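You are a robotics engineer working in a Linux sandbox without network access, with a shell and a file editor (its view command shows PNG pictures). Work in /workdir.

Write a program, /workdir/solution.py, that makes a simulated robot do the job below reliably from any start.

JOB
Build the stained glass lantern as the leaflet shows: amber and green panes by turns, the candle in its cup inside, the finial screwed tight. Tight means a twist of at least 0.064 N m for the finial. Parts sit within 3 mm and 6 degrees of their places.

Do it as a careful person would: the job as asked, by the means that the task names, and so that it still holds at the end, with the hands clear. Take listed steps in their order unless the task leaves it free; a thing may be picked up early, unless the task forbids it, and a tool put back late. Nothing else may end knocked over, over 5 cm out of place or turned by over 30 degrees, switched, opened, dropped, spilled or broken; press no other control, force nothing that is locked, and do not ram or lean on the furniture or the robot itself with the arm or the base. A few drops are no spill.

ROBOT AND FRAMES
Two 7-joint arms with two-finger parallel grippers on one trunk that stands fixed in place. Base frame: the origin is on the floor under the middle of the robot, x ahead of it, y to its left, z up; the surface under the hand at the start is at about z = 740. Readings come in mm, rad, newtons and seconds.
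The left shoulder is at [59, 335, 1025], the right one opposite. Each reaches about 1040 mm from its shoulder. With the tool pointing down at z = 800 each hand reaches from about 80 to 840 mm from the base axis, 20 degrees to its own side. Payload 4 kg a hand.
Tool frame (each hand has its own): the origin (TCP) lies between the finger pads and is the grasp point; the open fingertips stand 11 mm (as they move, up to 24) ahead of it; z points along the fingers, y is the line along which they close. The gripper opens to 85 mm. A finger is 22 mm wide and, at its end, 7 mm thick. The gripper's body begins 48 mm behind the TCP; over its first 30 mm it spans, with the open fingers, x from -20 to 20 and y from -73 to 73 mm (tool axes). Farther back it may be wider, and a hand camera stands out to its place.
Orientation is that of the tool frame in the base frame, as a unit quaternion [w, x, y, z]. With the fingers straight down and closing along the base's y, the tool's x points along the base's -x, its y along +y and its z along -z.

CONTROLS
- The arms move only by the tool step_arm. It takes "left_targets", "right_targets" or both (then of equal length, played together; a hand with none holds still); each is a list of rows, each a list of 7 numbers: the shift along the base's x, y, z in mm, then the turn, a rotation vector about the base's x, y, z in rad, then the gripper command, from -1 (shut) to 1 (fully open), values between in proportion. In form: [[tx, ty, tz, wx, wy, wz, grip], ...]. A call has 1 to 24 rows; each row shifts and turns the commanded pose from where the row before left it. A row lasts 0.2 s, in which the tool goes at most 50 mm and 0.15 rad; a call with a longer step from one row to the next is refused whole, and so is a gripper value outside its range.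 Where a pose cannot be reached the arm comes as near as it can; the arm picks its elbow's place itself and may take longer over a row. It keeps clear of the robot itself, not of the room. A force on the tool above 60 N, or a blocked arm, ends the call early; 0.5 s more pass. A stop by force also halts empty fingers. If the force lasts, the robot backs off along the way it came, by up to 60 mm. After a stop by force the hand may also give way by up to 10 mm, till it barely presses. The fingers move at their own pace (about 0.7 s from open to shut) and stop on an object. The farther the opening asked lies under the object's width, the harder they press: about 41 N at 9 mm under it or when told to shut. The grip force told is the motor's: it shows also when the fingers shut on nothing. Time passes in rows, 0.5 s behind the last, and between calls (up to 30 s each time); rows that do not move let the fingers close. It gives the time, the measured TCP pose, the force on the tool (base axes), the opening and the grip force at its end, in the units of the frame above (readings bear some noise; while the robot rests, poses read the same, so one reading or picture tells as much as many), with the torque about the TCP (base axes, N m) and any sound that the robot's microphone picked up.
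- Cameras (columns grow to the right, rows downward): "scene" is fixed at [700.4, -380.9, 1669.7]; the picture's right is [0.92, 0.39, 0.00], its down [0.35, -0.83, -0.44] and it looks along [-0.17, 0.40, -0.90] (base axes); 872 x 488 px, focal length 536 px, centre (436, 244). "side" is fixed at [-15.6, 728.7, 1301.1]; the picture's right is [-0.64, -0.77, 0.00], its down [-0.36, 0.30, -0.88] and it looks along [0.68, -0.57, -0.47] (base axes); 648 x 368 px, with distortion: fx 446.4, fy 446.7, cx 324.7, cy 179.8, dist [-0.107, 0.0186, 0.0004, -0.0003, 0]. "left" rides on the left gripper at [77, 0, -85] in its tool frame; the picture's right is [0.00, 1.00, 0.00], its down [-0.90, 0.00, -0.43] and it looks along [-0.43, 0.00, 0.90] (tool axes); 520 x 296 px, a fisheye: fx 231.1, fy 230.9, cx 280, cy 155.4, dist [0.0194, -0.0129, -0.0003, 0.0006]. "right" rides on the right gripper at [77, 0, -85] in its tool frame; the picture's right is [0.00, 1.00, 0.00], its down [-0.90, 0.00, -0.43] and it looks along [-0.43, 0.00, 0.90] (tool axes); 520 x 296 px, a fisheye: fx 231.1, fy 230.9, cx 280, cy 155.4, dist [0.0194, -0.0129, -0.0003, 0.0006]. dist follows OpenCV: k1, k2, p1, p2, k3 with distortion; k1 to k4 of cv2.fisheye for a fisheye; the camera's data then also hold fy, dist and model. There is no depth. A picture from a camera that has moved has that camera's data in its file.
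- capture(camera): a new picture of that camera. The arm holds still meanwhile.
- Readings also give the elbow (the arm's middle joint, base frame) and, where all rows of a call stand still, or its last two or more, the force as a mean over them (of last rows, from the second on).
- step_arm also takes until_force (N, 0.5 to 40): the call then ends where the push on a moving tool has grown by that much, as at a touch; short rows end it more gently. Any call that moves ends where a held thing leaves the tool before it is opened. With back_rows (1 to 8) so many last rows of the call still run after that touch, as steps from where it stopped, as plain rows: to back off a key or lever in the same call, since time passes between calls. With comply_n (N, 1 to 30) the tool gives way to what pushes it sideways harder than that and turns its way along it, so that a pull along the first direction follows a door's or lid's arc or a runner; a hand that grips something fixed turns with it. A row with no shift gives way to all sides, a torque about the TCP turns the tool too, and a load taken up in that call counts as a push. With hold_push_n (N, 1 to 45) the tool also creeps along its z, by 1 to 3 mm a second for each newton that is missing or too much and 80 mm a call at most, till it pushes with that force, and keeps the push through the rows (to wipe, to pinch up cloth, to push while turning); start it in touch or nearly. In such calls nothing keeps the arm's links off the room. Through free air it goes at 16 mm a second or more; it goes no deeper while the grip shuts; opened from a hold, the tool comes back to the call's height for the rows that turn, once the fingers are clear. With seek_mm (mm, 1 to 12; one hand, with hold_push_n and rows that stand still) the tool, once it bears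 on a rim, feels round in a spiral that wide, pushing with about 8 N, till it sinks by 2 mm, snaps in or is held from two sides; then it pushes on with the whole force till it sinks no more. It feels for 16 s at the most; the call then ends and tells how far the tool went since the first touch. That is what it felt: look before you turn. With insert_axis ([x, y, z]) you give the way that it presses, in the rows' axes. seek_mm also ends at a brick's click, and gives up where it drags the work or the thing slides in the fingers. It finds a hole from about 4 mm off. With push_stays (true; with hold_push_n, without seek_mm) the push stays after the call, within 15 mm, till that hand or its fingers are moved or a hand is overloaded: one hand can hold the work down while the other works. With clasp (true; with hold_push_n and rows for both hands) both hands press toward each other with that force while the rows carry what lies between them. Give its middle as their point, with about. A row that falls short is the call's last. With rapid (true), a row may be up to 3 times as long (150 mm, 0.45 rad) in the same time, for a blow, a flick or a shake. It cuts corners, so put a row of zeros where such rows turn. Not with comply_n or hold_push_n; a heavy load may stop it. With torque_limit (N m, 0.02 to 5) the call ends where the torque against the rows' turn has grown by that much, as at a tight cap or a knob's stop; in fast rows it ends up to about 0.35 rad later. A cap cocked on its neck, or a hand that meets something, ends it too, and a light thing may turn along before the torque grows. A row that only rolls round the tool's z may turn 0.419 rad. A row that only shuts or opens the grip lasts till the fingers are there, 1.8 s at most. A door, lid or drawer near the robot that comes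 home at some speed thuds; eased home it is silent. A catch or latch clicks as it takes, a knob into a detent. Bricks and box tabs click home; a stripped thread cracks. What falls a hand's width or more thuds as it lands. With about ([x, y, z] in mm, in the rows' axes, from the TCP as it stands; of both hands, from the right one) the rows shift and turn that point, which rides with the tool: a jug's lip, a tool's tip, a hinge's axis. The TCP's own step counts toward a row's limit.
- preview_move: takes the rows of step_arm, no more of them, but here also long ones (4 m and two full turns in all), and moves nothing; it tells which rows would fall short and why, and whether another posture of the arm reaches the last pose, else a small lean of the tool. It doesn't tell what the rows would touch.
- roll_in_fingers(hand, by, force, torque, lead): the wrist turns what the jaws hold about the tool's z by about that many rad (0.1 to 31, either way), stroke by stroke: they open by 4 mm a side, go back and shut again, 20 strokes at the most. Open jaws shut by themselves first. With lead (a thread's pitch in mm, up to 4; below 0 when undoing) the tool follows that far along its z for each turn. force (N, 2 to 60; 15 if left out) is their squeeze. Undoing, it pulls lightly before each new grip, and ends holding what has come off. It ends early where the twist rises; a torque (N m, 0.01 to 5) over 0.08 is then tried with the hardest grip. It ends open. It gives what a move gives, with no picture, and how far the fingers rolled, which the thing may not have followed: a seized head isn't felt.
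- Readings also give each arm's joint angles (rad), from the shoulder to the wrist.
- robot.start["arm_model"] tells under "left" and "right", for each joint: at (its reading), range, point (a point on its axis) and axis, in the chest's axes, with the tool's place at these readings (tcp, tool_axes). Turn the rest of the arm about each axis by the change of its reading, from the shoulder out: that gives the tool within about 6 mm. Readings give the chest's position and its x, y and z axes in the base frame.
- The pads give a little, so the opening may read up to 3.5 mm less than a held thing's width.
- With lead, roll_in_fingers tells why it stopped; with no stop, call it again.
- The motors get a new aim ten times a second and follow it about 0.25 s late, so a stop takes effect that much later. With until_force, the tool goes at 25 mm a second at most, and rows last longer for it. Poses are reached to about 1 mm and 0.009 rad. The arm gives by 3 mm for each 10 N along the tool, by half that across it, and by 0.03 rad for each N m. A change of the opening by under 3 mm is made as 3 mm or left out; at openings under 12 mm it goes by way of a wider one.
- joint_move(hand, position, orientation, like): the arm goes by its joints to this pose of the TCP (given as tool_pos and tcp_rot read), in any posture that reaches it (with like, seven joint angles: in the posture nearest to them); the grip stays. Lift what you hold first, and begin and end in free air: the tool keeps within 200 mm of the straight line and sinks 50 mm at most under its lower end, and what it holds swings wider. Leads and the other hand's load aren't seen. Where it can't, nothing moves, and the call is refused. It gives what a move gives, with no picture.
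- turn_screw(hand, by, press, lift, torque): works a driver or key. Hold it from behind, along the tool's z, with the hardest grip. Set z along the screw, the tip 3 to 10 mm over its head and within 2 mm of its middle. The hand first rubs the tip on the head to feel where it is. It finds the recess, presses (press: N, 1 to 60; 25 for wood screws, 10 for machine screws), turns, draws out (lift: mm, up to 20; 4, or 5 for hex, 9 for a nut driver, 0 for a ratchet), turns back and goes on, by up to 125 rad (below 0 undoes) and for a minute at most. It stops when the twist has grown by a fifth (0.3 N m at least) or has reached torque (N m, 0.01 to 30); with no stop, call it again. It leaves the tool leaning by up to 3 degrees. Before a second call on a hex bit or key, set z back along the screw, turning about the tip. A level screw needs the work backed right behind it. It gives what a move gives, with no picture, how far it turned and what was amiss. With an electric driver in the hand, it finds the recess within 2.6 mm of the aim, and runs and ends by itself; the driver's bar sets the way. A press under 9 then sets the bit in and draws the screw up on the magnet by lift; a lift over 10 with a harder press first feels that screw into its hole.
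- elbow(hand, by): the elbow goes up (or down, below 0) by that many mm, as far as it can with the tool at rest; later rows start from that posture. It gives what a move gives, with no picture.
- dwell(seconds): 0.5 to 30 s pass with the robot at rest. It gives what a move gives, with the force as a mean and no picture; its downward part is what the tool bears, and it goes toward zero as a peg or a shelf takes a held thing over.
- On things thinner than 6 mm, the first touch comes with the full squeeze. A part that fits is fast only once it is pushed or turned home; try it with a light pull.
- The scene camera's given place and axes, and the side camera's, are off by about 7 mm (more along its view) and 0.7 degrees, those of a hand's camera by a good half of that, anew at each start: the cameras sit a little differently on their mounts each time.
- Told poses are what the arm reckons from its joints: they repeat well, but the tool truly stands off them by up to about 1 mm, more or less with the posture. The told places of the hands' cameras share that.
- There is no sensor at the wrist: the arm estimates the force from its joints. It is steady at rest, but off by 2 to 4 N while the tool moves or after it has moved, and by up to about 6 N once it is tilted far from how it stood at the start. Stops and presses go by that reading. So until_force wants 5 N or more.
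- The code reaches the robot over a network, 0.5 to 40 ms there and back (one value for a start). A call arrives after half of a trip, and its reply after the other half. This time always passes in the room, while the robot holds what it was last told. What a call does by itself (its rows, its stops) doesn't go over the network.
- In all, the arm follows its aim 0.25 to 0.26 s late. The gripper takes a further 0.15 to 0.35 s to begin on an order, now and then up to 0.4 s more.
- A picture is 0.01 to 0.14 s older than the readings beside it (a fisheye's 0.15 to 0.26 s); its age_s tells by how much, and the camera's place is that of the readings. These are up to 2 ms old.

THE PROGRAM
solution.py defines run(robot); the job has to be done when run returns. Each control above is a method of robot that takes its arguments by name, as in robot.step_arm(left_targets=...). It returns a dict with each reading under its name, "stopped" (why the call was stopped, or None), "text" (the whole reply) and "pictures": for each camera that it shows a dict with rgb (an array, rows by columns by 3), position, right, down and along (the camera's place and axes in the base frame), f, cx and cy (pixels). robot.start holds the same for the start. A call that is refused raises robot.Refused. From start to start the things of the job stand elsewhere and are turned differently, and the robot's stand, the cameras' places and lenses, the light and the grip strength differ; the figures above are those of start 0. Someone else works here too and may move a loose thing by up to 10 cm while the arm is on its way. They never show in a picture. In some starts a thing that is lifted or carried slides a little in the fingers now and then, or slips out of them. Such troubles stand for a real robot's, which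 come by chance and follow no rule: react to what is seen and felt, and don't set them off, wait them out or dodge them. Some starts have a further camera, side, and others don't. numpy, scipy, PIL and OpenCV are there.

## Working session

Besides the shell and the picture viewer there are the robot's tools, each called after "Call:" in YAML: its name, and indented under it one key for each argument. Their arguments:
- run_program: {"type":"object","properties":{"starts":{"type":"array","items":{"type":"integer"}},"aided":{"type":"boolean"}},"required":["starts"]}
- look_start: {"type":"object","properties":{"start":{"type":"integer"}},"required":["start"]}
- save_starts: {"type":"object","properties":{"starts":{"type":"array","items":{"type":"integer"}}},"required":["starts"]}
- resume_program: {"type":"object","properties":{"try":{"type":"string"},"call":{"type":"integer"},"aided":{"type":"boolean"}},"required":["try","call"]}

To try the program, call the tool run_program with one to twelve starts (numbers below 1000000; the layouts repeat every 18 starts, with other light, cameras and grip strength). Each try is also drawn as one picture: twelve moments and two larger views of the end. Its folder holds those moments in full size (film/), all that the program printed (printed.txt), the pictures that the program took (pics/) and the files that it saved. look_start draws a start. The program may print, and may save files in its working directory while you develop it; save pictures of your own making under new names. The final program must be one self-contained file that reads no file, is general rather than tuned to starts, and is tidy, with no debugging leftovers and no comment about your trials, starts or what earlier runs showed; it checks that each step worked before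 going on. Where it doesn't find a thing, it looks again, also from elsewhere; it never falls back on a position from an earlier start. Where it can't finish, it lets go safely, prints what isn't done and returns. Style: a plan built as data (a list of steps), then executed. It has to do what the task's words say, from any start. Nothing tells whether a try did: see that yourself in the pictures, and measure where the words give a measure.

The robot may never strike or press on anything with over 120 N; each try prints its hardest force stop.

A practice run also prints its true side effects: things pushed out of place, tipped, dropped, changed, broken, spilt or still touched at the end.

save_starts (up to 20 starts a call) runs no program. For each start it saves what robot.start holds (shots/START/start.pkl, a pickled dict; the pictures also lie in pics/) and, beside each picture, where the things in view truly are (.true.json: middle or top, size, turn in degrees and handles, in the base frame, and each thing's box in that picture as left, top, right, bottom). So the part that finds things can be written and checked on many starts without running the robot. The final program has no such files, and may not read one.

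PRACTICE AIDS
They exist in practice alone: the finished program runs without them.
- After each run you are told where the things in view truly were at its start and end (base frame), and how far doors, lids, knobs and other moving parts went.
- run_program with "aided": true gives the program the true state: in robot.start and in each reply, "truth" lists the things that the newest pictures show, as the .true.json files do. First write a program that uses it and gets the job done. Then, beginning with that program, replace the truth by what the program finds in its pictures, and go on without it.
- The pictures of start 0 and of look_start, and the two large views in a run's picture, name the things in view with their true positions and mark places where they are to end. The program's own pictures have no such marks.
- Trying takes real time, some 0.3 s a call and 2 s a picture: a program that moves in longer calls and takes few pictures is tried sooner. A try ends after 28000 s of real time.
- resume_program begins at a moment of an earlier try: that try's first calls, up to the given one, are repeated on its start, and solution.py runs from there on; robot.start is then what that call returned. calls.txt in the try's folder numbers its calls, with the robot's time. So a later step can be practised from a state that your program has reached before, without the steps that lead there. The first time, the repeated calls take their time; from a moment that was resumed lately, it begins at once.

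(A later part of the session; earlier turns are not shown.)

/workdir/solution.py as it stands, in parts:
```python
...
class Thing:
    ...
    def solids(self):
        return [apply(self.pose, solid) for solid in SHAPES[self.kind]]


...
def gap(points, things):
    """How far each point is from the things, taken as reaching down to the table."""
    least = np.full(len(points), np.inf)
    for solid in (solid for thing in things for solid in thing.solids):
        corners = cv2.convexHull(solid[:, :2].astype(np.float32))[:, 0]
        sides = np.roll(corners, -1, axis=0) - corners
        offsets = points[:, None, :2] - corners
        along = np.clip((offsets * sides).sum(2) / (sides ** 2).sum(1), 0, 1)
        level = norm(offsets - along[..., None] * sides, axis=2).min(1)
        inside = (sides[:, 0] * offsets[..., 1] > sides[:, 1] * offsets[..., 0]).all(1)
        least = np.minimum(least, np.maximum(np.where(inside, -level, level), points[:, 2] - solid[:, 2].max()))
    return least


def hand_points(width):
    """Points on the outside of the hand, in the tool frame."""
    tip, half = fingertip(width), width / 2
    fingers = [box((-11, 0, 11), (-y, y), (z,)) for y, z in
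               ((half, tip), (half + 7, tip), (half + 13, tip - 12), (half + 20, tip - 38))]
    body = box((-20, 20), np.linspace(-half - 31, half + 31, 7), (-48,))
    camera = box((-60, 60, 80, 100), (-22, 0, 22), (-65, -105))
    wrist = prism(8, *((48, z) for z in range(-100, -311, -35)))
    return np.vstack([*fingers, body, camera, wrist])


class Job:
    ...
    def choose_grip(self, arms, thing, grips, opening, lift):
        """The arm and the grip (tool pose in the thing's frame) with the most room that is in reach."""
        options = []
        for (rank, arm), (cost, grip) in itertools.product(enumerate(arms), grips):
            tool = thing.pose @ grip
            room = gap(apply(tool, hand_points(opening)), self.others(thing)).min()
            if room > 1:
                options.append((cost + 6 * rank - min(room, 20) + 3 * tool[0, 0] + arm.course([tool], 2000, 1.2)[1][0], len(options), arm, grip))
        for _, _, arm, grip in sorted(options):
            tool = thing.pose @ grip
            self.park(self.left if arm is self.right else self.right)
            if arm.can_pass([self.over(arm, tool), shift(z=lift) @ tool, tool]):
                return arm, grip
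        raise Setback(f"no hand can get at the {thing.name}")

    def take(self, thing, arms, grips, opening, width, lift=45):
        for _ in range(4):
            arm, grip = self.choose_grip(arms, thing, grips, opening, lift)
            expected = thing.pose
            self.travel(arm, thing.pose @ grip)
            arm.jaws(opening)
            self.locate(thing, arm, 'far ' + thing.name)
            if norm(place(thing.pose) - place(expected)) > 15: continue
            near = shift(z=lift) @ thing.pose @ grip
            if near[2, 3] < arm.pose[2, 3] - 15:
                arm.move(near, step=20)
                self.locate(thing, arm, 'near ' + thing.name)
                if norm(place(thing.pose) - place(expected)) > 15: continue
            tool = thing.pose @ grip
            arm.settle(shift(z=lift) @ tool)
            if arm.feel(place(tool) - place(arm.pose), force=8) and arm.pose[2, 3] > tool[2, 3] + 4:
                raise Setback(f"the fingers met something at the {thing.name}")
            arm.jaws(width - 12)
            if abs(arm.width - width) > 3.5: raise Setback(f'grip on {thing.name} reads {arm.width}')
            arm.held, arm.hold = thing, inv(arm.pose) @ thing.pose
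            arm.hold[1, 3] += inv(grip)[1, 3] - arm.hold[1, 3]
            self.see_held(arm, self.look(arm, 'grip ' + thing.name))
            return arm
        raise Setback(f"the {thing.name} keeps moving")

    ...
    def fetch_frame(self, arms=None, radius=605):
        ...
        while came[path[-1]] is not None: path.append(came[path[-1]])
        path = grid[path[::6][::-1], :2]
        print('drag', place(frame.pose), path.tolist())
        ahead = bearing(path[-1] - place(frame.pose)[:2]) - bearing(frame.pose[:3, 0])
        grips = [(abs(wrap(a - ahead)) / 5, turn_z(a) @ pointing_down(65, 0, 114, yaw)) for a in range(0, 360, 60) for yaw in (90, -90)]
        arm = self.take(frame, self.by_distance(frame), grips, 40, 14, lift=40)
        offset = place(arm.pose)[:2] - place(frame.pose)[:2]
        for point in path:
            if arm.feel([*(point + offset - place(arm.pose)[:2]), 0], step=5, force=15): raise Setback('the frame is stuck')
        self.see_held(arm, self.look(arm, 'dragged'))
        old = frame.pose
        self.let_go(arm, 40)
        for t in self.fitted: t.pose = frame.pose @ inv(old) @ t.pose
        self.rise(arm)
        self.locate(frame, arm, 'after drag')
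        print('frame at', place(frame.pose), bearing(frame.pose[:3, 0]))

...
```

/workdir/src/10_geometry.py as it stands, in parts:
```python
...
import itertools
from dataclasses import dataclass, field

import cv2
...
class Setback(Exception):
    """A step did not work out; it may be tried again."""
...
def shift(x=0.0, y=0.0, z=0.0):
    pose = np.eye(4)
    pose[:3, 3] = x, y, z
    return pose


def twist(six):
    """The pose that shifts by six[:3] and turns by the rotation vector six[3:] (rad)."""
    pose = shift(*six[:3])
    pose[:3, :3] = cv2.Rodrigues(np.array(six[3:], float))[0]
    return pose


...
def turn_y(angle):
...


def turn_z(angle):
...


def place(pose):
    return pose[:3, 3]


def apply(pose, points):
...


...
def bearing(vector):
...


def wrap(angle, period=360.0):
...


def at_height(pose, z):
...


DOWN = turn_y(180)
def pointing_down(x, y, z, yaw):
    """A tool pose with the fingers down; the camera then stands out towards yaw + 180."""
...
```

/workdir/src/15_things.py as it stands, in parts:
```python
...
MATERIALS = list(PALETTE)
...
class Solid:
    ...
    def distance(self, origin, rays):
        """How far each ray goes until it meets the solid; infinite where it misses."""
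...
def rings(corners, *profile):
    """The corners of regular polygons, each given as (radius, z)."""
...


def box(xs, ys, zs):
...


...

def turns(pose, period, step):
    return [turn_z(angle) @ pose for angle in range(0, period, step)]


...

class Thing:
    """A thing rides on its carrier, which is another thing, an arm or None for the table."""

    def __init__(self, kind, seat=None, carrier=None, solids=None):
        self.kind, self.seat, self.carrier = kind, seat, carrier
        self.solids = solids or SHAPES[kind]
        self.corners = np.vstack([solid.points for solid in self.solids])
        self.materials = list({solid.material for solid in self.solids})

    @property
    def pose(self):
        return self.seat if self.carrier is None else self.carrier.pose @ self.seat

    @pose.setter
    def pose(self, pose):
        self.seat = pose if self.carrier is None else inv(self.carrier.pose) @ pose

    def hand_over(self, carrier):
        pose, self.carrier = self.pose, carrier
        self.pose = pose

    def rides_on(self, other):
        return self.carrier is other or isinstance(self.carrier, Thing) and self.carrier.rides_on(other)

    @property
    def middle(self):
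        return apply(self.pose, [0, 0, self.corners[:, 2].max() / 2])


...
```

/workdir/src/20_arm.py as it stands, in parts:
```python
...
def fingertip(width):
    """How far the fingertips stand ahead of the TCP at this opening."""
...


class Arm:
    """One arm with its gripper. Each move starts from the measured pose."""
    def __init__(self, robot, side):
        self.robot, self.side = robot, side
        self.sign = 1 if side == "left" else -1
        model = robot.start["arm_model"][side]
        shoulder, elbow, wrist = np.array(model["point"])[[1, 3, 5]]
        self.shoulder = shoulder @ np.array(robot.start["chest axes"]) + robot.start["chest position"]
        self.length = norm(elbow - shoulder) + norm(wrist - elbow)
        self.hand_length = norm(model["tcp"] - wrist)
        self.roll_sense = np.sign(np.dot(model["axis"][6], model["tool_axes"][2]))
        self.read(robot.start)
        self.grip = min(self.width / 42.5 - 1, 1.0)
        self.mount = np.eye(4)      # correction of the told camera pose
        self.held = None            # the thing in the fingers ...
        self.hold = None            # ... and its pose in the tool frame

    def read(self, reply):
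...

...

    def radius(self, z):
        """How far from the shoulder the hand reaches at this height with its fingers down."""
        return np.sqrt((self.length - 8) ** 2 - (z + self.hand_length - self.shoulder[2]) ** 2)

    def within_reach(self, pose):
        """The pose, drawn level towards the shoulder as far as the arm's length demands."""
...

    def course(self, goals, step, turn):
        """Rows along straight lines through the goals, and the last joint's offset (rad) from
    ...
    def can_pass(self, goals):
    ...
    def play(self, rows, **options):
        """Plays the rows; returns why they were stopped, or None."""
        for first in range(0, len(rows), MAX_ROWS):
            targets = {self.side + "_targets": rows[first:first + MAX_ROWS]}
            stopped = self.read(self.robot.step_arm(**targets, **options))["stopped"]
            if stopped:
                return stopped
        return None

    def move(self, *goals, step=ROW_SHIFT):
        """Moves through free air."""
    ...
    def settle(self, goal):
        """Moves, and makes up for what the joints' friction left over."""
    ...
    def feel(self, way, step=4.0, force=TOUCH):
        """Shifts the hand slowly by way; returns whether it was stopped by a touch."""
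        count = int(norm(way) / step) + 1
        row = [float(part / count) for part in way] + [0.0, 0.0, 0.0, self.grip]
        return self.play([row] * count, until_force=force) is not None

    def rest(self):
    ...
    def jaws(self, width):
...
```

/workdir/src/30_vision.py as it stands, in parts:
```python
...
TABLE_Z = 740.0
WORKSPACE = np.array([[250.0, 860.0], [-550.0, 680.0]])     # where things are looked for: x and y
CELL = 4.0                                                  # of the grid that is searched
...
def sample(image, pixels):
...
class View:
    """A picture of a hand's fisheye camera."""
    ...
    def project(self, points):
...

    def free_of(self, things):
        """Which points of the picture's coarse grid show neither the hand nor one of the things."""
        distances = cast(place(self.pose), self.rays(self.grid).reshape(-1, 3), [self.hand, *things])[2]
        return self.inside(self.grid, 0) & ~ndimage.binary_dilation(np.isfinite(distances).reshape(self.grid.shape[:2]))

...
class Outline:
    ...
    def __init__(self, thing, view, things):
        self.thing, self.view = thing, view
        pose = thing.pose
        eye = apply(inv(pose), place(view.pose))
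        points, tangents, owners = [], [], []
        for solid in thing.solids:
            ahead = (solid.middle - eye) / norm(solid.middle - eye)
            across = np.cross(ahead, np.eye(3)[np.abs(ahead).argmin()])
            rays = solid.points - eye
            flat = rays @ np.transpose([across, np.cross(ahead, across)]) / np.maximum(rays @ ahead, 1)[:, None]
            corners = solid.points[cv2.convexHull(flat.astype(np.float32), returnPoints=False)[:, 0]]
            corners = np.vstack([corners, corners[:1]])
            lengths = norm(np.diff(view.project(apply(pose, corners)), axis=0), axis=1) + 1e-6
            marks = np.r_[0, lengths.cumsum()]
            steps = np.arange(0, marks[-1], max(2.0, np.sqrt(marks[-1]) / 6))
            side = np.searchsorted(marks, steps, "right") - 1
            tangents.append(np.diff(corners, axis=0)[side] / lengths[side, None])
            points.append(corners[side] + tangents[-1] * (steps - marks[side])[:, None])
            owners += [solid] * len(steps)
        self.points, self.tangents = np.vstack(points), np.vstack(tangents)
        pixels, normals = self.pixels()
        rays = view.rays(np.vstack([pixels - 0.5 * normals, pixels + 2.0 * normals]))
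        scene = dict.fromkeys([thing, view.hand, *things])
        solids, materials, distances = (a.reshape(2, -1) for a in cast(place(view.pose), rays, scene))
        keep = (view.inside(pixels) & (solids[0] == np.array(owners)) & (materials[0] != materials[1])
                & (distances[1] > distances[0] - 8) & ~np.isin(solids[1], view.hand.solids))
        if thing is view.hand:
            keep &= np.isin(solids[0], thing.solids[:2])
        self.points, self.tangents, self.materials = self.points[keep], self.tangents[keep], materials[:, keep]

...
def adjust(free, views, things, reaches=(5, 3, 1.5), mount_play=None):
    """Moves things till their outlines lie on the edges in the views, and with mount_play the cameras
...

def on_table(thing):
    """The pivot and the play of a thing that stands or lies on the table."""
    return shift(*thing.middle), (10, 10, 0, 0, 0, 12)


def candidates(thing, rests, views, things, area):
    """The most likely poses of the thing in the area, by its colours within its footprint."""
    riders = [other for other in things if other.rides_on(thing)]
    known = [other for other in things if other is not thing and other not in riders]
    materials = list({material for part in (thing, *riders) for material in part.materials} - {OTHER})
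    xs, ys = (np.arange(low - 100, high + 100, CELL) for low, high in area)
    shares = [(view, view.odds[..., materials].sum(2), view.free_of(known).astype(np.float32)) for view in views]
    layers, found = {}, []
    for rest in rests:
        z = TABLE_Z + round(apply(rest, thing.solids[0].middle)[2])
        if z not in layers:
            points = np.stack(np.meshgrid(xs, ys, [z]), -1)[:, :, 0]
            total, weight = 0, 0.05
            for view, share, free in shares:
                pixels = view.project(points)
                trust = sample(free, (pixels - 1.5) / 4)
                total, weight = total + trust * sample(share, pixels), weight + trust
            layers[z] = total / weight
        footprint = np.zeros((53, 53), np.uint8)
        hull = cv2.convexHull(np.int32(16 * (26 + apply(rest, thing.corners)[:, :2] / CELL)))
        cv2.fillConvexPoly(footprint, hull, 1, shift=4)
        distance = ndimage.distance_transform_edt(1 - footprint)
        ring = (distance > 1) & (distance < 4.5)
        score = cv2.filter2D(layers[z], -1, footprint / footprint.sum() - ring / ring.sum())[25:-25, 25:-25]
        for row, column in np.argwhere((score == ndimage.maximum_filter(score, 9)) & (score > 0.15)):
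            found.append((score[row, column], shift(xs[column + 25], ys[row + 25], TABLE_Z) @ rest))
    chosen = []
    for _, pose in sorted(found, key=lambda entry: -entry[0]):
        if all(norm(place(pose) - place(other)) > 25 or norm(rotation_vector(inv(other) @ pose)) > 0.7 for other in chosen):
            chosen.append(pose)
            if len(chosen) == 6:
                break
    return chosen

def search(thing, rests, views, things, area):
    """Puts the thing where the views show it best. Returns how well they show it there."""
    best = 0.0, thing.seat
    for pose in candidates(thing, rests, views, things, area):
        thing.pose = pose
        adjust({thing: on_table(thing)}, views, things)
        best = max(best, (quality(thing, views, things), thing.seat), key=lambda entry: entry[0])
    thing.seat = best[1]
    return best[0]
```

```bash
cd /workdir && tail -n 30 runs/012_start0/printed.txt | cut -c1-330; echo ----; tail -n 14 runs/013_start0/printed.txt | cut -c1-330; echo; grep -h ">>" runs/017_start*/printed.txt | sed 's/[0-9.]\+/N/g' | sort | uniq -c | sort -rn | cut -c1-300 | head -12; sed -n 1,60p dev/kin0.py
```

```text
   >> ['fingers rolled: 12.025', 'strokes: 7', 'stopped: the twist at the wrist rose to the torque asked for']
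the twist at the wrist rose to the torque asked for 428.4 ['stopped', 'text', 'time_s', 'chest position', 'chest axes', 'fingers rolled', 'strokes', 'truth', 'pictures']
rolled p [643.7  89.4 946. ] aim [643.7  89.4 946. ] F [-1.  -1.1  0. ] T [ 0.12 -0.12 -0.04] w 36.0
[([645.0, 89.0, 934.0], 116.0, 0, [911.0, 957.0])] [([645.0, 89.0, 885.0], 86.0, 0, [847.0, 923.0])] [([645.0, 88.0, 797.0], 86.0, 0, [740.0, 855.0])]
   >> ['fingers rolled: 0.035', 'strokes: 2', 'stopped: the twist at the wrist rose to the torque asked for']
the twist at the wrist rose to the torque asked for 441.1 ['stopped', 'text', 'time_s', 'chest position', 'chest axes', 'fingers rolled', 'strokes', 'truth', 'pictures']
rolled p [642.8  88.5 946.2] aim [642.8  88.5 946.2] F [ 1.  -2.8 -1.5] T [0.4  0.29 0.07] w 36.0
[([645.0, 88.0, 934.0], 108.0, 0, [911.0, 957.0])] [([645.0, 88.0, 885.0], 85.0, 0, [847.0, 923.0])] [([645.0, 88.0, 797.0], 86.0, 0, [740.0, 855.0])]
   >> ['fingers rolled: 0.035', 'strokes: 2', 'stopped: the twist at the wrist rose to the torque asked for']
the twist at the wrist rose to the torque asked for 453.4 ['stopped', 'text', 'time_s', 'chest position', 'chest axes', 'fingers rolled', 'strokes', 'truth', 'pictures']
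rolled p [643.2  89.5 946.6] aim [643.2  89.5 946.6] F [ 1.  -2.5  0.2] T [ 0.38  0.28 -0.1 ] w 37.2
[([646.0, 88.0, 934.0], 109.0, 0, [911.0, 957.0])] [([646.0, 88.0, 885.0], 86.0, 0, [847.0, 923.0])] [([645.0, 88.0, 797.0], 86.0, 0, [740.0, 855.0])]
----
rolled p [643.1  90.2 946.5] aim [643.1  90.2 946.5] F [ 0.2 -1.8  0.6] T [ 0.34  0.01 -0.08] w 36.0
[([645.0, 87.0, 934.0], 109.0, 0, [911.0, 957.0])] [([645.0, 87.0, 885.0], 86.0, 0, [847.0, 923.0])] [([645.0, 88.0, 797.0], 86.0, 0, [740.0, 855.0])]
   >> ['fingers rolled: 0.035', 'strokes: 2', 'stopped: the twist at the wrist rose to the torque asked for']
0.2 the twist at the wrist rose to the torque asked for 504.2
rolled p [643.4  90.1 946.6] aim [643.4  90.1 946.6] F [ 0.6 -1.6  0.8] T [0.27 0.12 0.07] w 36.0
[([645.0, 87.0, 934.0], 109.0, 0, [911.0, 957.0])] [([645.0, 87.0, 885.0], 86.0, 0, [847.0, 923.0])] [([645.0, 88.0, 797.0], 85.0, 0, [740.0, 855.0])]
   >> ['fingers rolled: 0.14', 'strokes: 2', 'stopped: the twist at the wrist rose to the torque asked for']
0.3 the twist at the wrist rose to the torque asked for 518.1
rolled p [644.4  91.2 947.1] aim [644.4  91.2 947.1] F [-0.2 -2.5 -1.1] T [0.37 0.01 0.01] w 36.8
[([645.0, 88.0, 934.0], 107.0, 0, [911.0, 957.0])] [([645.0, 88.0, 885.0], 84.0, 0, [847.0, 923.0])] [([645.0, 88.0, 797.0], 85.0, 0, [740.0, 855.0])]
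   >> ['fingers rolled: 0.995', 'strokes: 1']
0.5 None 526.7
rolled p [646.6  90.7 948.3] aim [646.6  90.7 948.3] F [ 1.9 -1.8 -1.5] T [0.16 0.5  0.01] w 36.0
[([645.0, 88.0, 934.0], 107.0, 0, [911.0, 957.0])] [([645.0, 88.0, 885.0], 83.0, 0, [847.0, 923.0])] [([645.0, 87.0, 797.0], 85.0, 0, [740.0, 855.0])]

      8 == screw N N    >> roll_in_fingers N ['fingers rolled: N', 'strokes: N']
      8    >> preview_move N ["left hand would fall short: row N, N, N (row N: the arm would meet the robot's body; short by N mm and N rad; no clear posture reaches the last pose from here; it does with the tool turned by [-N, N, -N] rad about the base axes)"]
      6    >> preview_move N ["left hand would fall short: row N, N, N (row N: the arm would meet the robot's body; short by N mm and N rad; no clear posture reaches the last pose from here; it does with the tool turned by [N, -N, N] rad about the base axes)"]
      5    >> preview_move N ["left hand would fall short: row N, N, N (row N: the arm would meet the robot's body; short by N mm and N rad; no clear posture reaches the last pose from here; it does with the tool turned by [-N, N, N] rad about the base axes)"]
      1 == screw N N    >> preview_move N ["left hand would fall short: row N, N, N (row N: the arm would meet the robot's body; short by N mm and N rad; no clear posture reaches the last pose from here; it does with the tool turned by [-N, N, N] rad about the base axes)"]
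      1    >> step_arm N ['heard: thud']
      1    >> step_arm N ["left hand out of reach, approached as far as the arm can: row N (row N: the arm would meet the robot's body; short by N mm and N rad)"]
      1    >> roll_in_fingers N ['fingers rolled: N', 'strokes: N']
      1    >> preview_move N ["left hand would fall short: row N, N, N (row N: the arm would meet the robot's body; short by N mm and N rad; no clear posture reaches the last pose from here; it does with the tool turned by [N, N, N] rad about the base axes)"]
      1    >> preview_move N ["left hand would fall short: row N, N (row N: the arm would meet the robot's body; short by N mm and N rad; no clear posture reaches the last pose from here; it does with the tool turned by [-N, N, -N] rad about the base axes)"]
      1    >> preview_move N ["left hand would fall short: row N (row N: the arm would meet the robot's body; short by N mm and N rad; no clear posture reaches the last pose from here; it does with the tool turned by [-N, N, -N] rad about the base axes)"]
import sys; sys.path.insert(0,'dev')
from geo import *
st=pickle.load(open('shots/0/start.pkl','rb'))
class Kin:
    def __init__(s,st,side):
        m=st['arm_model'][side]; s.at=np.array(m['at']); s.rng=np.array(m['range'])
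        A=np.array(st['chest axes']).T; o=np.array(st['chest position'])
        s.pt=np.array(m['point'])@A.T+o; s.ax=np.array(m['axis'])@A.T; s.ax/=np.linalg.norm(s.ax,axis=1)[:,None]
        s.tcp=A@m['tcp']+o; s.R=A@np.array(m['tool_axes']).T
    def fk(s,q):
        R=np.eye(3); t=np.zeros(3); P=[];A=[]
        for i in range(7):
            P.append(R@s.pt[i]+t); A.append(R@s.ax[i])
            Ri=rv(s.ax[i]*(q[i]-s.at[i])); t=t+R@(s.pt[i]-Ri@s.pt[i]); R=R@Ri
        return R@s.tcp+t,R@s.R,np.array(P),np.array(A)
    def follow(s,q,p1,R1,W=np.ones(7),pull=0,q0=None):
        p0,R0,_,_=s.fk(q); w=Rot.from_matrix(R1@R0.T).as_rotvec()
        n=int(max(np.linalg.norm(p1-p0)/10,np.linalg.norm(w)/.03))+2
        for k in list(range(1,n+1))+[n,n]:
            pt=p0+(p1-p0)*k/n; Rt=rv(w*k/n)@R0
            p,R,P,A=s.fk(q)
            J=np.vstack([np.cross(A,p-P).T/1000,A.T])*W
            e=np.r_[(pt-p)/1000,Rot.from_matrix(Rt@R.T).as_rotvec()]
            q=q+W*(J.T@np.linalg.solve(J@J.T+1e-6*np.eye(6),e))
        return q
if __name__=='__main__':
    K=Kin(st,'left')
    log=pickle.load(open('runs/004_start0/log.pkl','rb'))[:22]
    q=np.array(st['left_joint angles'])
    for e in log:
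        p,R,P,A=K.fk(e['q'])
        q=K.follow(q,e['p'],e['R'])
        print(e['tag'],(p-e['p']).round(1),(q-e['q']).round(2))
    for i in range(18):
        s=pickle.load(open(f'shots/{i}/start.pkl','rb'))
        print(i,s['right_elbow'],s['right_joint angles'],s['left_elbow'],s['left_joint angles'],s['left_tcp_rot'])
```

```bash
cd /workdir && python - <<'E'
s=open('src/15_things.py').read()
a=s.index('def turns'); b=s.index('class Thing')
s=s[:a]+'''PANES = ("amber", "green")
UPRIGHT = np.eye(4)
SLOTS = [shift(x, 0, 8) for x in (-48, 0, 48)]      # the seats of the panes in a rack
LYING = {       # a thing on its side, with its middle over the origin and its foot towards x
    kind: shift(z=height) @ turn_y(-90) @ shift(z=-length / 2)
    for kind, height, length in (("cup", 22.4, 24), ("candle", 18.6, 49), ("finial", 12.1, 46), ("amber", 2, 100), ("green", 2, 100))
}
SYMMETRY = {"frame": 60, "roof": 60, "rack": 180}


def rests(kind):
    """The poses in which a thing may rest on the table, around the origin."""
    if kind in SYMMETRY:
        return [turn_z(angle) for angle in range(0, SYMMETRY[kind], 10)]
    return [UPRIGHT] * (kind not in PANES) + [turn_z(angle) @ LYING[kind] for angle in range(0, 360, 15)]


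'''+s[b:]
s=s.replace('''    @property
    def middle(self):
        return apply(self.pose, [0, 0, self.corners[:, 2].max() / 2])
''','''    @property
    def middle(self):
        return apply(self.pose, [0, 0, self.corners[:, 2].max() / 2])

    @property
    def upright(self):
        return self.pose[2, 2] > 0.7

    @property
    def name(self):
        return self.kind + " pane" * (self.kind in PANES)
''')
open('src/15_things.py','w').write(s)

s=open('src/10_geometry.py').read()
s=s.replace("from dataclasses import dataclass, field\n","")
open('src/10_geometry.py','w').write(s)

s=open('src/20_arm.py').read()
s=s.replace('''        self.held = None            # the thing in the fingers ...
        self.hold = None            # ... and its pose in the tool frame
''','''        self.whites = []            # the table's tint in each picture of its camera
        self.held = None            # the thing in its fingers
''')
s=s.replace('''    def radius(self, z):
        """How far from the shoulder the hand reaches at this height with its fingers down."""
        return np.sqrt((self.length - 8) ** 2 - (z + self.hand_length - self.shoulder[2]) ** 2)
''','''    def distance(self, points):
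        """How far the points are from the shoulder, seen from above."""
        return norm(points[..., :2] - self.shoulder[:2], axis=-1)
''')
s=s.replace('''            if stopped:
                return stopped
''','''            if stopped and "left the tool" in stopped:
                raise Setback(f"something slipped out of the {self.side} hand")
            if stopped:
                return stopped
''')
s=s.replace('''        count = int(norm(way) / step) + 1
        row = [float(part / count) for part in way] + [0.0, 0.0, 0.0, self.grip]
        return self.play([row] * count, until_force=force) is not None
''','''        count, goal = int(norm(way) / step) + 1, place(self.pose) + way
        row = [float(part / count) for part in way] + [0.0, 0.0, 0.0, self.grip]
        if self.play([row] * count, until_force=force):
            return True
        if norm(goal - place(self.pose)) > 6:
            raise Setback(f"the {self.side} hand did not get to its goal")
        return False

    def spin_room(self, pose):
        """How far (rad) the last joint would be from the middle of its range at this pose."""
        return self.course([pose], step=2000, turn=1.2)[1][0]
''').replace("spin_room","strain")
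open('src/20_arm.py','w').write(s)

s=open('src/30_vision.py').read()
s=s.replace("[-550.0, 680.0]","[-550.0, 650.0]")
s=s.replace('''    def free_of(self, things):''','''    def scene(self, things):
        """The hand and the things; what the hand holds is put where it was for this picture."""
        return [self.hand, *(Thing(thing.kind, thing.seat, self.hand) if thing.carrier is self.arm else thing for thing in things)]

    def free_of(self, things):''')
s=s.replace("[self.hand, *things])[2]","self.scene(things))[2]")
s=s.replace("scene = dict.fromkeys([thing, view.hand, *things])","scene = dict.fromkeys([thing, *view.scene(other for other in things if other is not thing)])")
s=s.replace("def candidates(thing, rests, views","def candidates(thing, poses, views").replace("for rest in rests:","for rest in poses:")
s=s.replace('"""The most likely poses of the thing in the area, by its colours within its footprint."""','"""The most likely places in the area for the thing in one of the poses, going by its colours."""')
a=s.index('def on_table'); b=s.index('def candidates')
s=s[:a]+'''def on_table(thing):
    """The pivot and the play of a thing that stands or lies on something level."""
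    return shift(*thing.middle), (10, 10, 0, 0, 0, 12)


def in_slot(thing):
    """The pivot and the play of a pane that stands in a rack."""
    return thing.pose, (0.7, 2, 0, 0.3, 1.5, 1)


def in_seat(thing):
    """The pivot and the play of a part that has been fitted, but may not be fully down."""
    return thing.pose, (1, 1, 5, 0.5, 0.5, 1)


def in_hand(thing):
    """The pivot and the play of a held thing, which slides downwards if at all."""
    tool = thing.carrier.pose
    pivot = shift(*apply(tool, [0, 0, 12])) @ turn_z(bearing(tool[:3, 1]) - 90)
    return pivot, (0.6, 0.5, 6, 0.5, 1.2 if thing.kind in PANES else 0.6, 2 if thing.kind == "roof" else 0.5)


def refine(thing, starts, play, views, things, least):
    """Adjusts the thing from each of the poses in starts and keeps the one that the views confirm best.
    Returns whether its quality reaches least; if not, the thing is left as it was."""
    best, seat = least, thing.seat
    for pose in starts:
        thing.pose = pose
        adjust({thing: play(thing)}, views, things, reaches=(5, 3, 2, 1.5))
        score = quality(thing, views, things)
        if score > best:
            best, seat = score + 0.02, thing.seat
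    thing.seat = seat
    return best > least


'''+s[b:s.index('def search')].rstrip()+'\n'
open('src/30_vision.py','w').write(s)
E
cat > src/40_bench.py <<'E'


# ---------------------------------------------------------------------------------------- bench

CLEARANCE = 25.0        # between the highest thing and whatever travels over it
PARKED = {"left": pointing_down(330, 480, TABLE_Z + 270, 90), "right": pointing_down(330, -370, TABLE_Z + 270, -90)}
SURVEY = [      # from where the whole table is seen: hand, x, y, height and yaw
    ("right", 560, -100, 300, -60), ("right", 560, -330, 300, -150), ("right", 420, -330, 220, -250), ("right", 520, -200, 200, -90),
    ("left", 560, 120, 300, 20), ("left", 580, 450, 300, 140), ("left", 420, 400, 220, 260), ("left", 520, 250, 200, 90),
]
FOUND = {"candle": 0.68}        # the least quality of a thing that was searched for; else 0.55
STILL_THERE = {"cup": 0.35}     # the least quality of a thing where it was expected; else 0.48


def gap(points, things):
    """How far each point is from the things, taken as reaching down to the table."""
    least = np.full(len(points), np.inf)
    for solid in (apply(thing.pose, solid.points) for thing in things for solid in thing.solids):
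        corners = cv2.convexHull(solid[:, :2].astype(np.float32))[:, 0]
        sides = np.roll(corners, -1, axis=0) - corners
        offsets = points[:, None, :2] - corners
        along = np.clip((offsets * sides).sum(2) / (sides ** 2).sum(1), 0, 1)
        level = norm(offsets - along[..., None] * sides, axis=2).min(1)
        inside = (sides[:, 0] * offsets[..., 1] > sides[:, 1] * offsets[..., 0]).all(1)
        least = np.minimum(least, np.maximum(np.where(inside, -level, level), points[:, 2] - solid[:, 2].max()))
    return least


def hand_points(width):
    """Points on the outside of the hand, in the tool frame."""
    tip, half = fingertip(width), width / 2
    fingers = [box((-11, 0, 11), span(y), (z,)) for y, z in
               ((half, tip), (half + 7, tip), (half + 13, tip - 12), (half + 20, tip - 38))]
    body = box(span(20), np.linspace(-half - 31, half + 31, 7), (-48,))
    camera = box((-60, 60, 80, 100), (-22, 0, 22), (-65, -105))
    wrist = rings(8, *((48, z) for z in range(-100, -311, -35)))
    return np.vstack([*fingers, body, camera, wrist])


def glass_colour(pane, views):
    spots = apply(pane.pose, box((0,), span(17), (70, 80, 90)))[None]
    votes = sum(sample(view.odds, view.project(spots))[0].sum(0) for view in views)
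    return max(PANES, key=lambda colour: votes[MATERIALS.index(colour)])


class Bench:
    """Knows where the things are, looks for them, and takes the hands over them."""

    def __init__(self, robot):
        self.robot = robot
        self.left, self.right = self.arms = Arm(robot, "left"), Arm(robot, "right")
        self.things = []
        self.setbacks = 0       # in the present step

    def the(self, kind):
        return next(thing for thing in self.things if thing.kind == kind)

    def resting(self, *skipped):
        return [thing for thing in self.things if thing not in skipped and not any(map(thing.rides_on, self.arms))]

    def by_distance(self, point):
        return sorted(self.arms, key=lambda arm: arm.distance(point))

    def over(self, arm, pose):
        """The pose, raised till the hand and its load clear everything."""
        top = max([TABLE_Z + 115] + [apply(thing.pose, thing.corners)[:, 2].max() for thing in self.resting()])
        hang = apply(arm.held.seat, arm.held.corners)[:, 2].max() if arm.held else 0
        return arm.within_reach(at_height(pose, max(top + max(hang, 24) + CLEARANCE, pose[2, 3])))

    def rise(self, arm):
        goal = self.over(arm, arm.pose)
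        if goal[2, 3] > arm.pose[2, 3] + 3:
            arm.move(goal)

    def park(self, arm):
        if norm(place(arm.pose) - place(PARKED[arm.side])) > 40:
            self.rise(arm)
            arm.move(self.over(arm, PARKED[arm.side]))
            arm.call("elbow", by=100)

    def make_way(self, arm):
        self.park(self.left if arm is self.right else self.right)

    def travel(self, arm, pose):
        self.make_way(arm)
        self.rise(arm)
        arm.move(self.over(arm, pose))

    def look(self, arm):
        arm.rest()
        return View(arm, self.robot.capture(camera=arm.side)["pictures"][arm.side])

    def look_from(self, side, x, y, height, yaw):
        arm = getattr(self, side)
        self.travel(arm, pointing_down(x, y, TABLE_Z + height, yaw))
        return self.look(arm)

    def views_around(self, point, height):
        """Pictures of a place from two sides and from above, by the nearest hand."""
        arm = self.by_distance(point)[0]
        outward = bearing(point - arm.shoulder)
        x, y, _ = point + apply(turn_z(outward), [np.clip(arm.distance(point) - 40, 380, 600) - arm.distance(point), 0, 0])
        for yaw in (90, -90, 180):
            yield self.look_from(arm.side, x, y, height, outward + yaw + 20 * (self.setbacks % 3 - 1))

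    def survey(self):
        """Finds all things, and how the cameras sit on their mounts."""
        self.things = []
        views = [self.look_from(side, x - 15 * self.setbacks, y, height, yaw + 25 * (-1) ** self.setbacks * (self.setbacks > 0))
                 for side, x, y, height, yaw in SURVEY]
        adjust({view.hand: (UPRIGHT, (0,) * 6) for view in views}, views, [], (10, 6, 3, 1.5), (4, 4, 8, 0.3, 0.3, 0.3))
        for kinds in (("frame", "roof", "rack", "rack"), ("cup", "finial", "candle")):
            for kind in kinds:
                thing = Thing(kind, UPRIGHT)
                panes = [Thing("amber", slot, thing) for slot in SLOTS if kind == "rack"]
                if not self.search(thing, views, WORKSPACE, self.things + panes):
                    raise Setback(f"no {kind} is seen")
                self.things += [thing, *(Thing(glass_colour(pane, views), pane.seat, thing) for pane in panes)]
            loose = {thing: on_table(thing) for thing in self.things if thing.carrier is None}
            adjust(loose, views, self.things, (4, 2, 1.5), (2, 2, 3, 0.4, 0.4, 0.4))
        if sum(thing.kind == "green" for thing in self.things) != 3:
            raise Setback("three panes of each colour are not seen")

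    def search(self, thing, views, area, things):
        """Looks for the thing in the area, at its height if it rides on another. Returns whether it is there."""
        height = thing.pose[2, 3] - TABLE_Z if thing.carrier else 0
        starts = candidates(thing, [shift(z=height) @ pose for pose in rests(thing.kind)], views, things, area)
        if not refine(thing, starts, on_table, views, things, FOUND.get(thing.kind, 0.55)):
            return False
        panes = [pane for pane in things if pane.carrier is thing and pane.kind in PANES]
        if panes:
            scores = []
            for _ in range(360 // SYMMETRY[thing.kind]):
                thing.pose = thing.pose @ turn_z(SYMMETRY[thing.kind])
                scores.append((sum(quality(pane, views, things) for pane in panes), len(scores), thing.pose))
            thing.pose = max(scores)[2]
        return True

    def find(self, thing, views):
        """Searches for a thing that is not where it was: in the views, then around there, then everywhere."""
        centre, seat = thing.middle, thing.seat
        near = np.clip(centre[:2, None] + [-140, 140], WORKSPACE[:, :1], WORKSPACE[:, 1:])
        others = [other for other in self.things
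                  if not (isinstance(thing.carrier, Thing) and (other is thing.carrier or other.rides_on(thing.carrier)))]
        chances = itertools.chain([(views, near)], (([view], near) for view in self.views_around(centre, 260)),
                                  (([self.look_from(*stop)], WORKSPACE) for stop in SURVEY))
        seen = []
        for more, area in chances:
            seen += more
            if seen and self.search(thing, seen, area, others):
                if thing.carrier:
                    thing.carrier.pose, thing.seat = thing.pose @ inv(seat), seat
                return
        raise Setback(f"the {thing.name} is not found")

    def refit(self, thing, view):
        """Corrects the pose of a resting thing. Returns whether it is about where it was expected."""
        least = STILL_THERE.get(thing.kind, 0.48)
        if thing.kind in PANES and thing.carrier:
            slot = thing.carrier.pose @ min(SLOTS, key=lambda slot: norm(place(slot) - place(thing.seat)))
            return refine(thing, [thing.pose, slot @ turn_y(-2), slot @ turn_y(2)], in_slot, [view], self.things, least)
        return refine(thing, [thing.pose], on_table, [view], self.things, least)

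    def locate(self, thing, view):
        """Corrects the pose of a resting thing. If it is elsewhere, finds it and raises a Setback."""
        rack = thing.carrier if thing.kind in PANES else None
        if rack:
            self.locate(rack, view)
        if not self.refit(thing, view):
            self.find(rack or thing, [view])
            raise Setback(f"the {thing.name} was not where it had been")
E
cat > src/50_job.py <<'E'


# ------------------------------------------------------------------------------------------ job

GRIP = {        # the width that the fingers hold, and the height of the TCP over the upright thing's foot
    "cup": (44.0, 30.0), "candle": (37.5, 45.5), "amber": (56.0, 102.0), "green": (56.0, 102.0),
    "roof": (32.0, 68.0), "finial": (24.5, 29.0), "frame": (14.5, 114.0),
}
APPROACH = 45.0         # from this far above a grip the hand feels its way
POST_HEIGHT = 115.0
SCREWED_HOME = 64.0     # the height of the finial's foot on the roof
TIGHT = 0.15            # N m


def opening(thing):
    return GRIP[thing.kind][0] + (16 if thing.kind in PANES else 21)


def grips(thing, leans=(0,)):
    """The ways to take a thing from above: a cost and the tool's pose in the thing's frame."""
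    height = GRIP[thing.kind][1]
    if thing.kind == "frame":
        return [(0, turn_z(30 + face) @ pointing_down(53.8, side, height, yaw))
                for face in range(0, 360, 60) for side in span(30) for yaw in span(90)]
    if thing.upright:
        poses = [pointing_down(0, 0, height, yaw) for yaw in range(0, 360, 180 if thing.kind in PANES else 15)]
    else:
        poses = [turn_y(90) @ pointing_down(-0.43 * thing.corners[:, 2].max(), 0, 15, yaw) for yaw in (0, 180)]
    return [(abs(lean) / 2, pose @ shift(z=12) @ turn_y(lean) @ shift(z=-12)) for pose in poses for lean in leans]


def slant_grip(thing):
    """The grip from 45 degrees that clears the table both while the thing lies and when it stands."""
    over_axis = 10 - LYING[thing.kind][2, 3]
    return turn_y(90) @ pointing_down(-9.5, 0, over_axis, 180) @ turn_y(45) @ shift(z=-fingertip(GRIP[thing.kind][0]))


def stood_up(pose):
    """Where a thing that lies in this pose comes to stand when it is tipped onto its foot."""
    return shift(*apply(pose, [0, 0, 23])[:2], TABLE_Z) @ turn_z(bearing(-pose[:3, 2]))


def pane_seat(face):
    return turn_z(30 + 60 * face) @ shift(56, 0, 14)


class Job(Bench):
    """The steps of the plan. Each may be begun again after a Setback, in whatever state that left."""

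    def __init__(self, robot):
        super().__init__(robot)
        self.origin = self.goal = None      # carrier and seat from which the held thing came, and for which it is bound

    def holder(self):
        return next((arm for arm in self.arms if arm.held), None)

    def room(self, thing, tools):
        """The least gap between the open hand in these poses and the other things."""
        return gap(np.vstack([apply(tool, hand_points(opening(thing))) for tool in tools]), self.resting(thing)).min()

    def choose_grip(self, thing, arms, ways):
        """The arm and the grip that are in reach and leave the hand the most room."""
        options = []
        for (rank, arm), (cost, grip) in itertools.product(enumerate(arms), ways):
            tool = thing.pose @ grip
            halfway = shift(*(place(self.over(arm, tool)) - place(tool)) * [0.4, 0.4, 0.5]) @ tool
            room = self.room(thing, [tool, halfway])
            if room > 1:
                options.append((cost + 6 * rank - min(room, 20) + 3 * tool[0, 0] + arm.strain(tool), len(options), arm, grip))
        for _, _, arm, grip in sorted(options):
            tool = thing.pose @ grip
            self.make_way(arm)
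            if arm.can_pass([self.over(arm, tool), shift(z=APPROACH) @ tool, tool]):
                return arm, grip
        raise Setback(f"no hand can get at the {thing.name}")

    def grasp(self, thing, arms, ways):
        arm, grip = self.choose_grip(thing, arms, ways)
        width = GRIP[thing.kind][0]
        self.travel(arm, thing.pose @ grip)
        arm.jaws(opening(thing))
        self.locate(thing, self.look(arm))
        if (thing.pose @ grip)[2, 3] + APPROACH < arm.pose[2, 3] - 20:
            arm.move(shift(z=APPROACH) @ thing.pose @ grip, step=20)
            self.locate(thing, self.look(arm))
        tool = thing.pose @ grip
        arm.settle(shift(z=APPROACH) @ tool)
        if arm.feel(place(tool) - place(arm.pose), force=8) and arm.pose[2, 3] > tool[2, 3] + 4:
            raise Setback(f"the fingers met something at the {thing.name}")
        arm.jaws(width - 12)
        if abs(arm.width - width) > 3.5:
            arm.jaws(opening(thing))
            raise Setback(f"the fingers missed the {thing.name}")
        off_centre = (inv(arm.pose) @ thing.pose @ grip)[1, 3]
        thing.pose = shift(*-off_centre * arm.pose[:3, 1]) @ thing.pose
        self.refit(thing, self.look(arm))
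        self.origin, self.goal = (thing.carrier, thing.seat), None
        thing.hand_over(arm)
        arm.held = thing
        return arm

    def take(self, thing, arms, leans=(0,)):
        arm = self.grasp(thing, arms, grips(thing, leans))
        arm.move(shift(z=32) @ arm.pose, step=10)
        self.rise(arm)
        return arm

    def has_lost(self, arm):
        return arm.width < GRIP[arm.held.kind][0] - 6

    def look_at_load(self, arm):
        """Takes a picture and corrects the held thing's pose, for it may have slid."""
        view, thing = self.look(arm), arm.held
        if self.has_lost(arm):
            raise Setback(f"the {thing.name} slipped out")
        refine(thing, [shift(z=-slide) @ thing.pose for slide in (0, 7, 14, 21)], in_hand, [view], self.things, 0.3)
        return view

    def let_go(self, arm, carrier=None, spare=12):
        """Opens the fingers and draws them back. The thing then rides on the carrier."""
        thing, arm.held = arm.held, None
        thing.hand_over(carrier)
        arm.jaws(GRIP[thing.kind][0] + spare)
        arm.move(arm.pose @ shift(z=-30), step=12)

    def lower(self, arm, height):
        """Lowers the hand until it touches, which should be at this height. Returns how far above it stopped."""
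        arm.feel([0, 0, height + 3 - arm.pose[2, 3]]) or arm.feel([0, 0, -9], step=1, force=5)
        return arm.pose[2, 3] - height

    def set_down(self, arm, pose):
        """Brings the held thing to a pose on the table."""
        thing = arm.held
        self.goal = None, pose
        self.look_at_load(arm)
        tool = pose @ inv(thing.seat)
        arm.move(shift(z=min(30, arm.pose[2, 3] - tool[2, 3])) @ tool, step=20)
        if abs(self.lower(arm, tool[2, 3])) > 15:
            raise Setback(f"something is under the {thing.name}")
        arm.feel([0, 0, 1])
        self.let_go(arm, spare=20)
        thing.pose = pose

    def spots(self, thing, arms):
        """Free places on the table that the arms reach well, the roomiest first."""
        grid = box(range(370, 600, 20), range(-380, 480, 20), (TABLE_Z,))
        reached = np.all([(arm.distance(grid) > 380) & (arm.distance(grid) < 650) for arm in arms], axis=0)
        room = gap(grid, self.resting(thing)) - norm(thing.corners[:, :2], axis=1).max()
        order = np.argsort(norm(grid - thing.middle, axis=1) / 50 - np.minimum(room, 90))
        return [grid[k] for k in order if reached[k] and room[k] > 25]

    def carry_to(self, arm, poses):
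        """Puts the held thing down in the first of these poses that the hand reaches with room to spare."""
        thing = arm.held
        for pose in poses:
            tool = pose @ inv(thing.seat)
            if self.room(thing, [tool]) > 8 and arm.can_pass([self.over(arm, tool), tool]):
                self.travel(arm, tool)
                return self.set_down(arm, pose)
        raise Setback(f"there is no free place for the {thing.name}")

    def put_aside(self, arm, arms):
        """Puts a held pane back into its rack, and anything else on the table where the arms reach it."""
        thing, (rack, seat) = arm.held, self.origin
        if rack:
            slot = min(SLOTS, key=lambda slot: norm(place(slot) - place(seat)))
            return self.insert(arm, rack, [(0, slot), (0, slot @ turn_z(180))])
        rest = UPRIGHT if thing.upright else LYING[thing.kind]
        self.carry_to(arm, (shift(*spot) @ turn_z(yaw) @ rest for spot in self.spots(thing, arms)[:12] for yaw in range(0, 360, 45)))

    def insert(self, arm, base, seats, deepest=None):
        """Lowers the held thing into one of its seats on base and lets go. seats: a cost and a pose in
        the base's frame. With deepest, the TCP stops at that height and the thing slides home by itself."""
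        thing = arm.held

        def tool(seat):
            pose = base.pose @ seat @ inv(thing.seat)
            return at_height(pose, max(pose[2, 3], deepest or 0))

        self.make_way(arm)
        for _, seat in sorted(seats, key=lambda entry: entry[0] + arm.strain(tool(entry[1]))):
            hover = self.over(arm, tool(seat))
            if arm.can_pass([hover, at_height(tool(seat), hover[2, 3] - 10), tool(seat)]):
                break
        else:
            raise Setback(f"the {arm.side} hand does not reach the {thing.name}'s seat")
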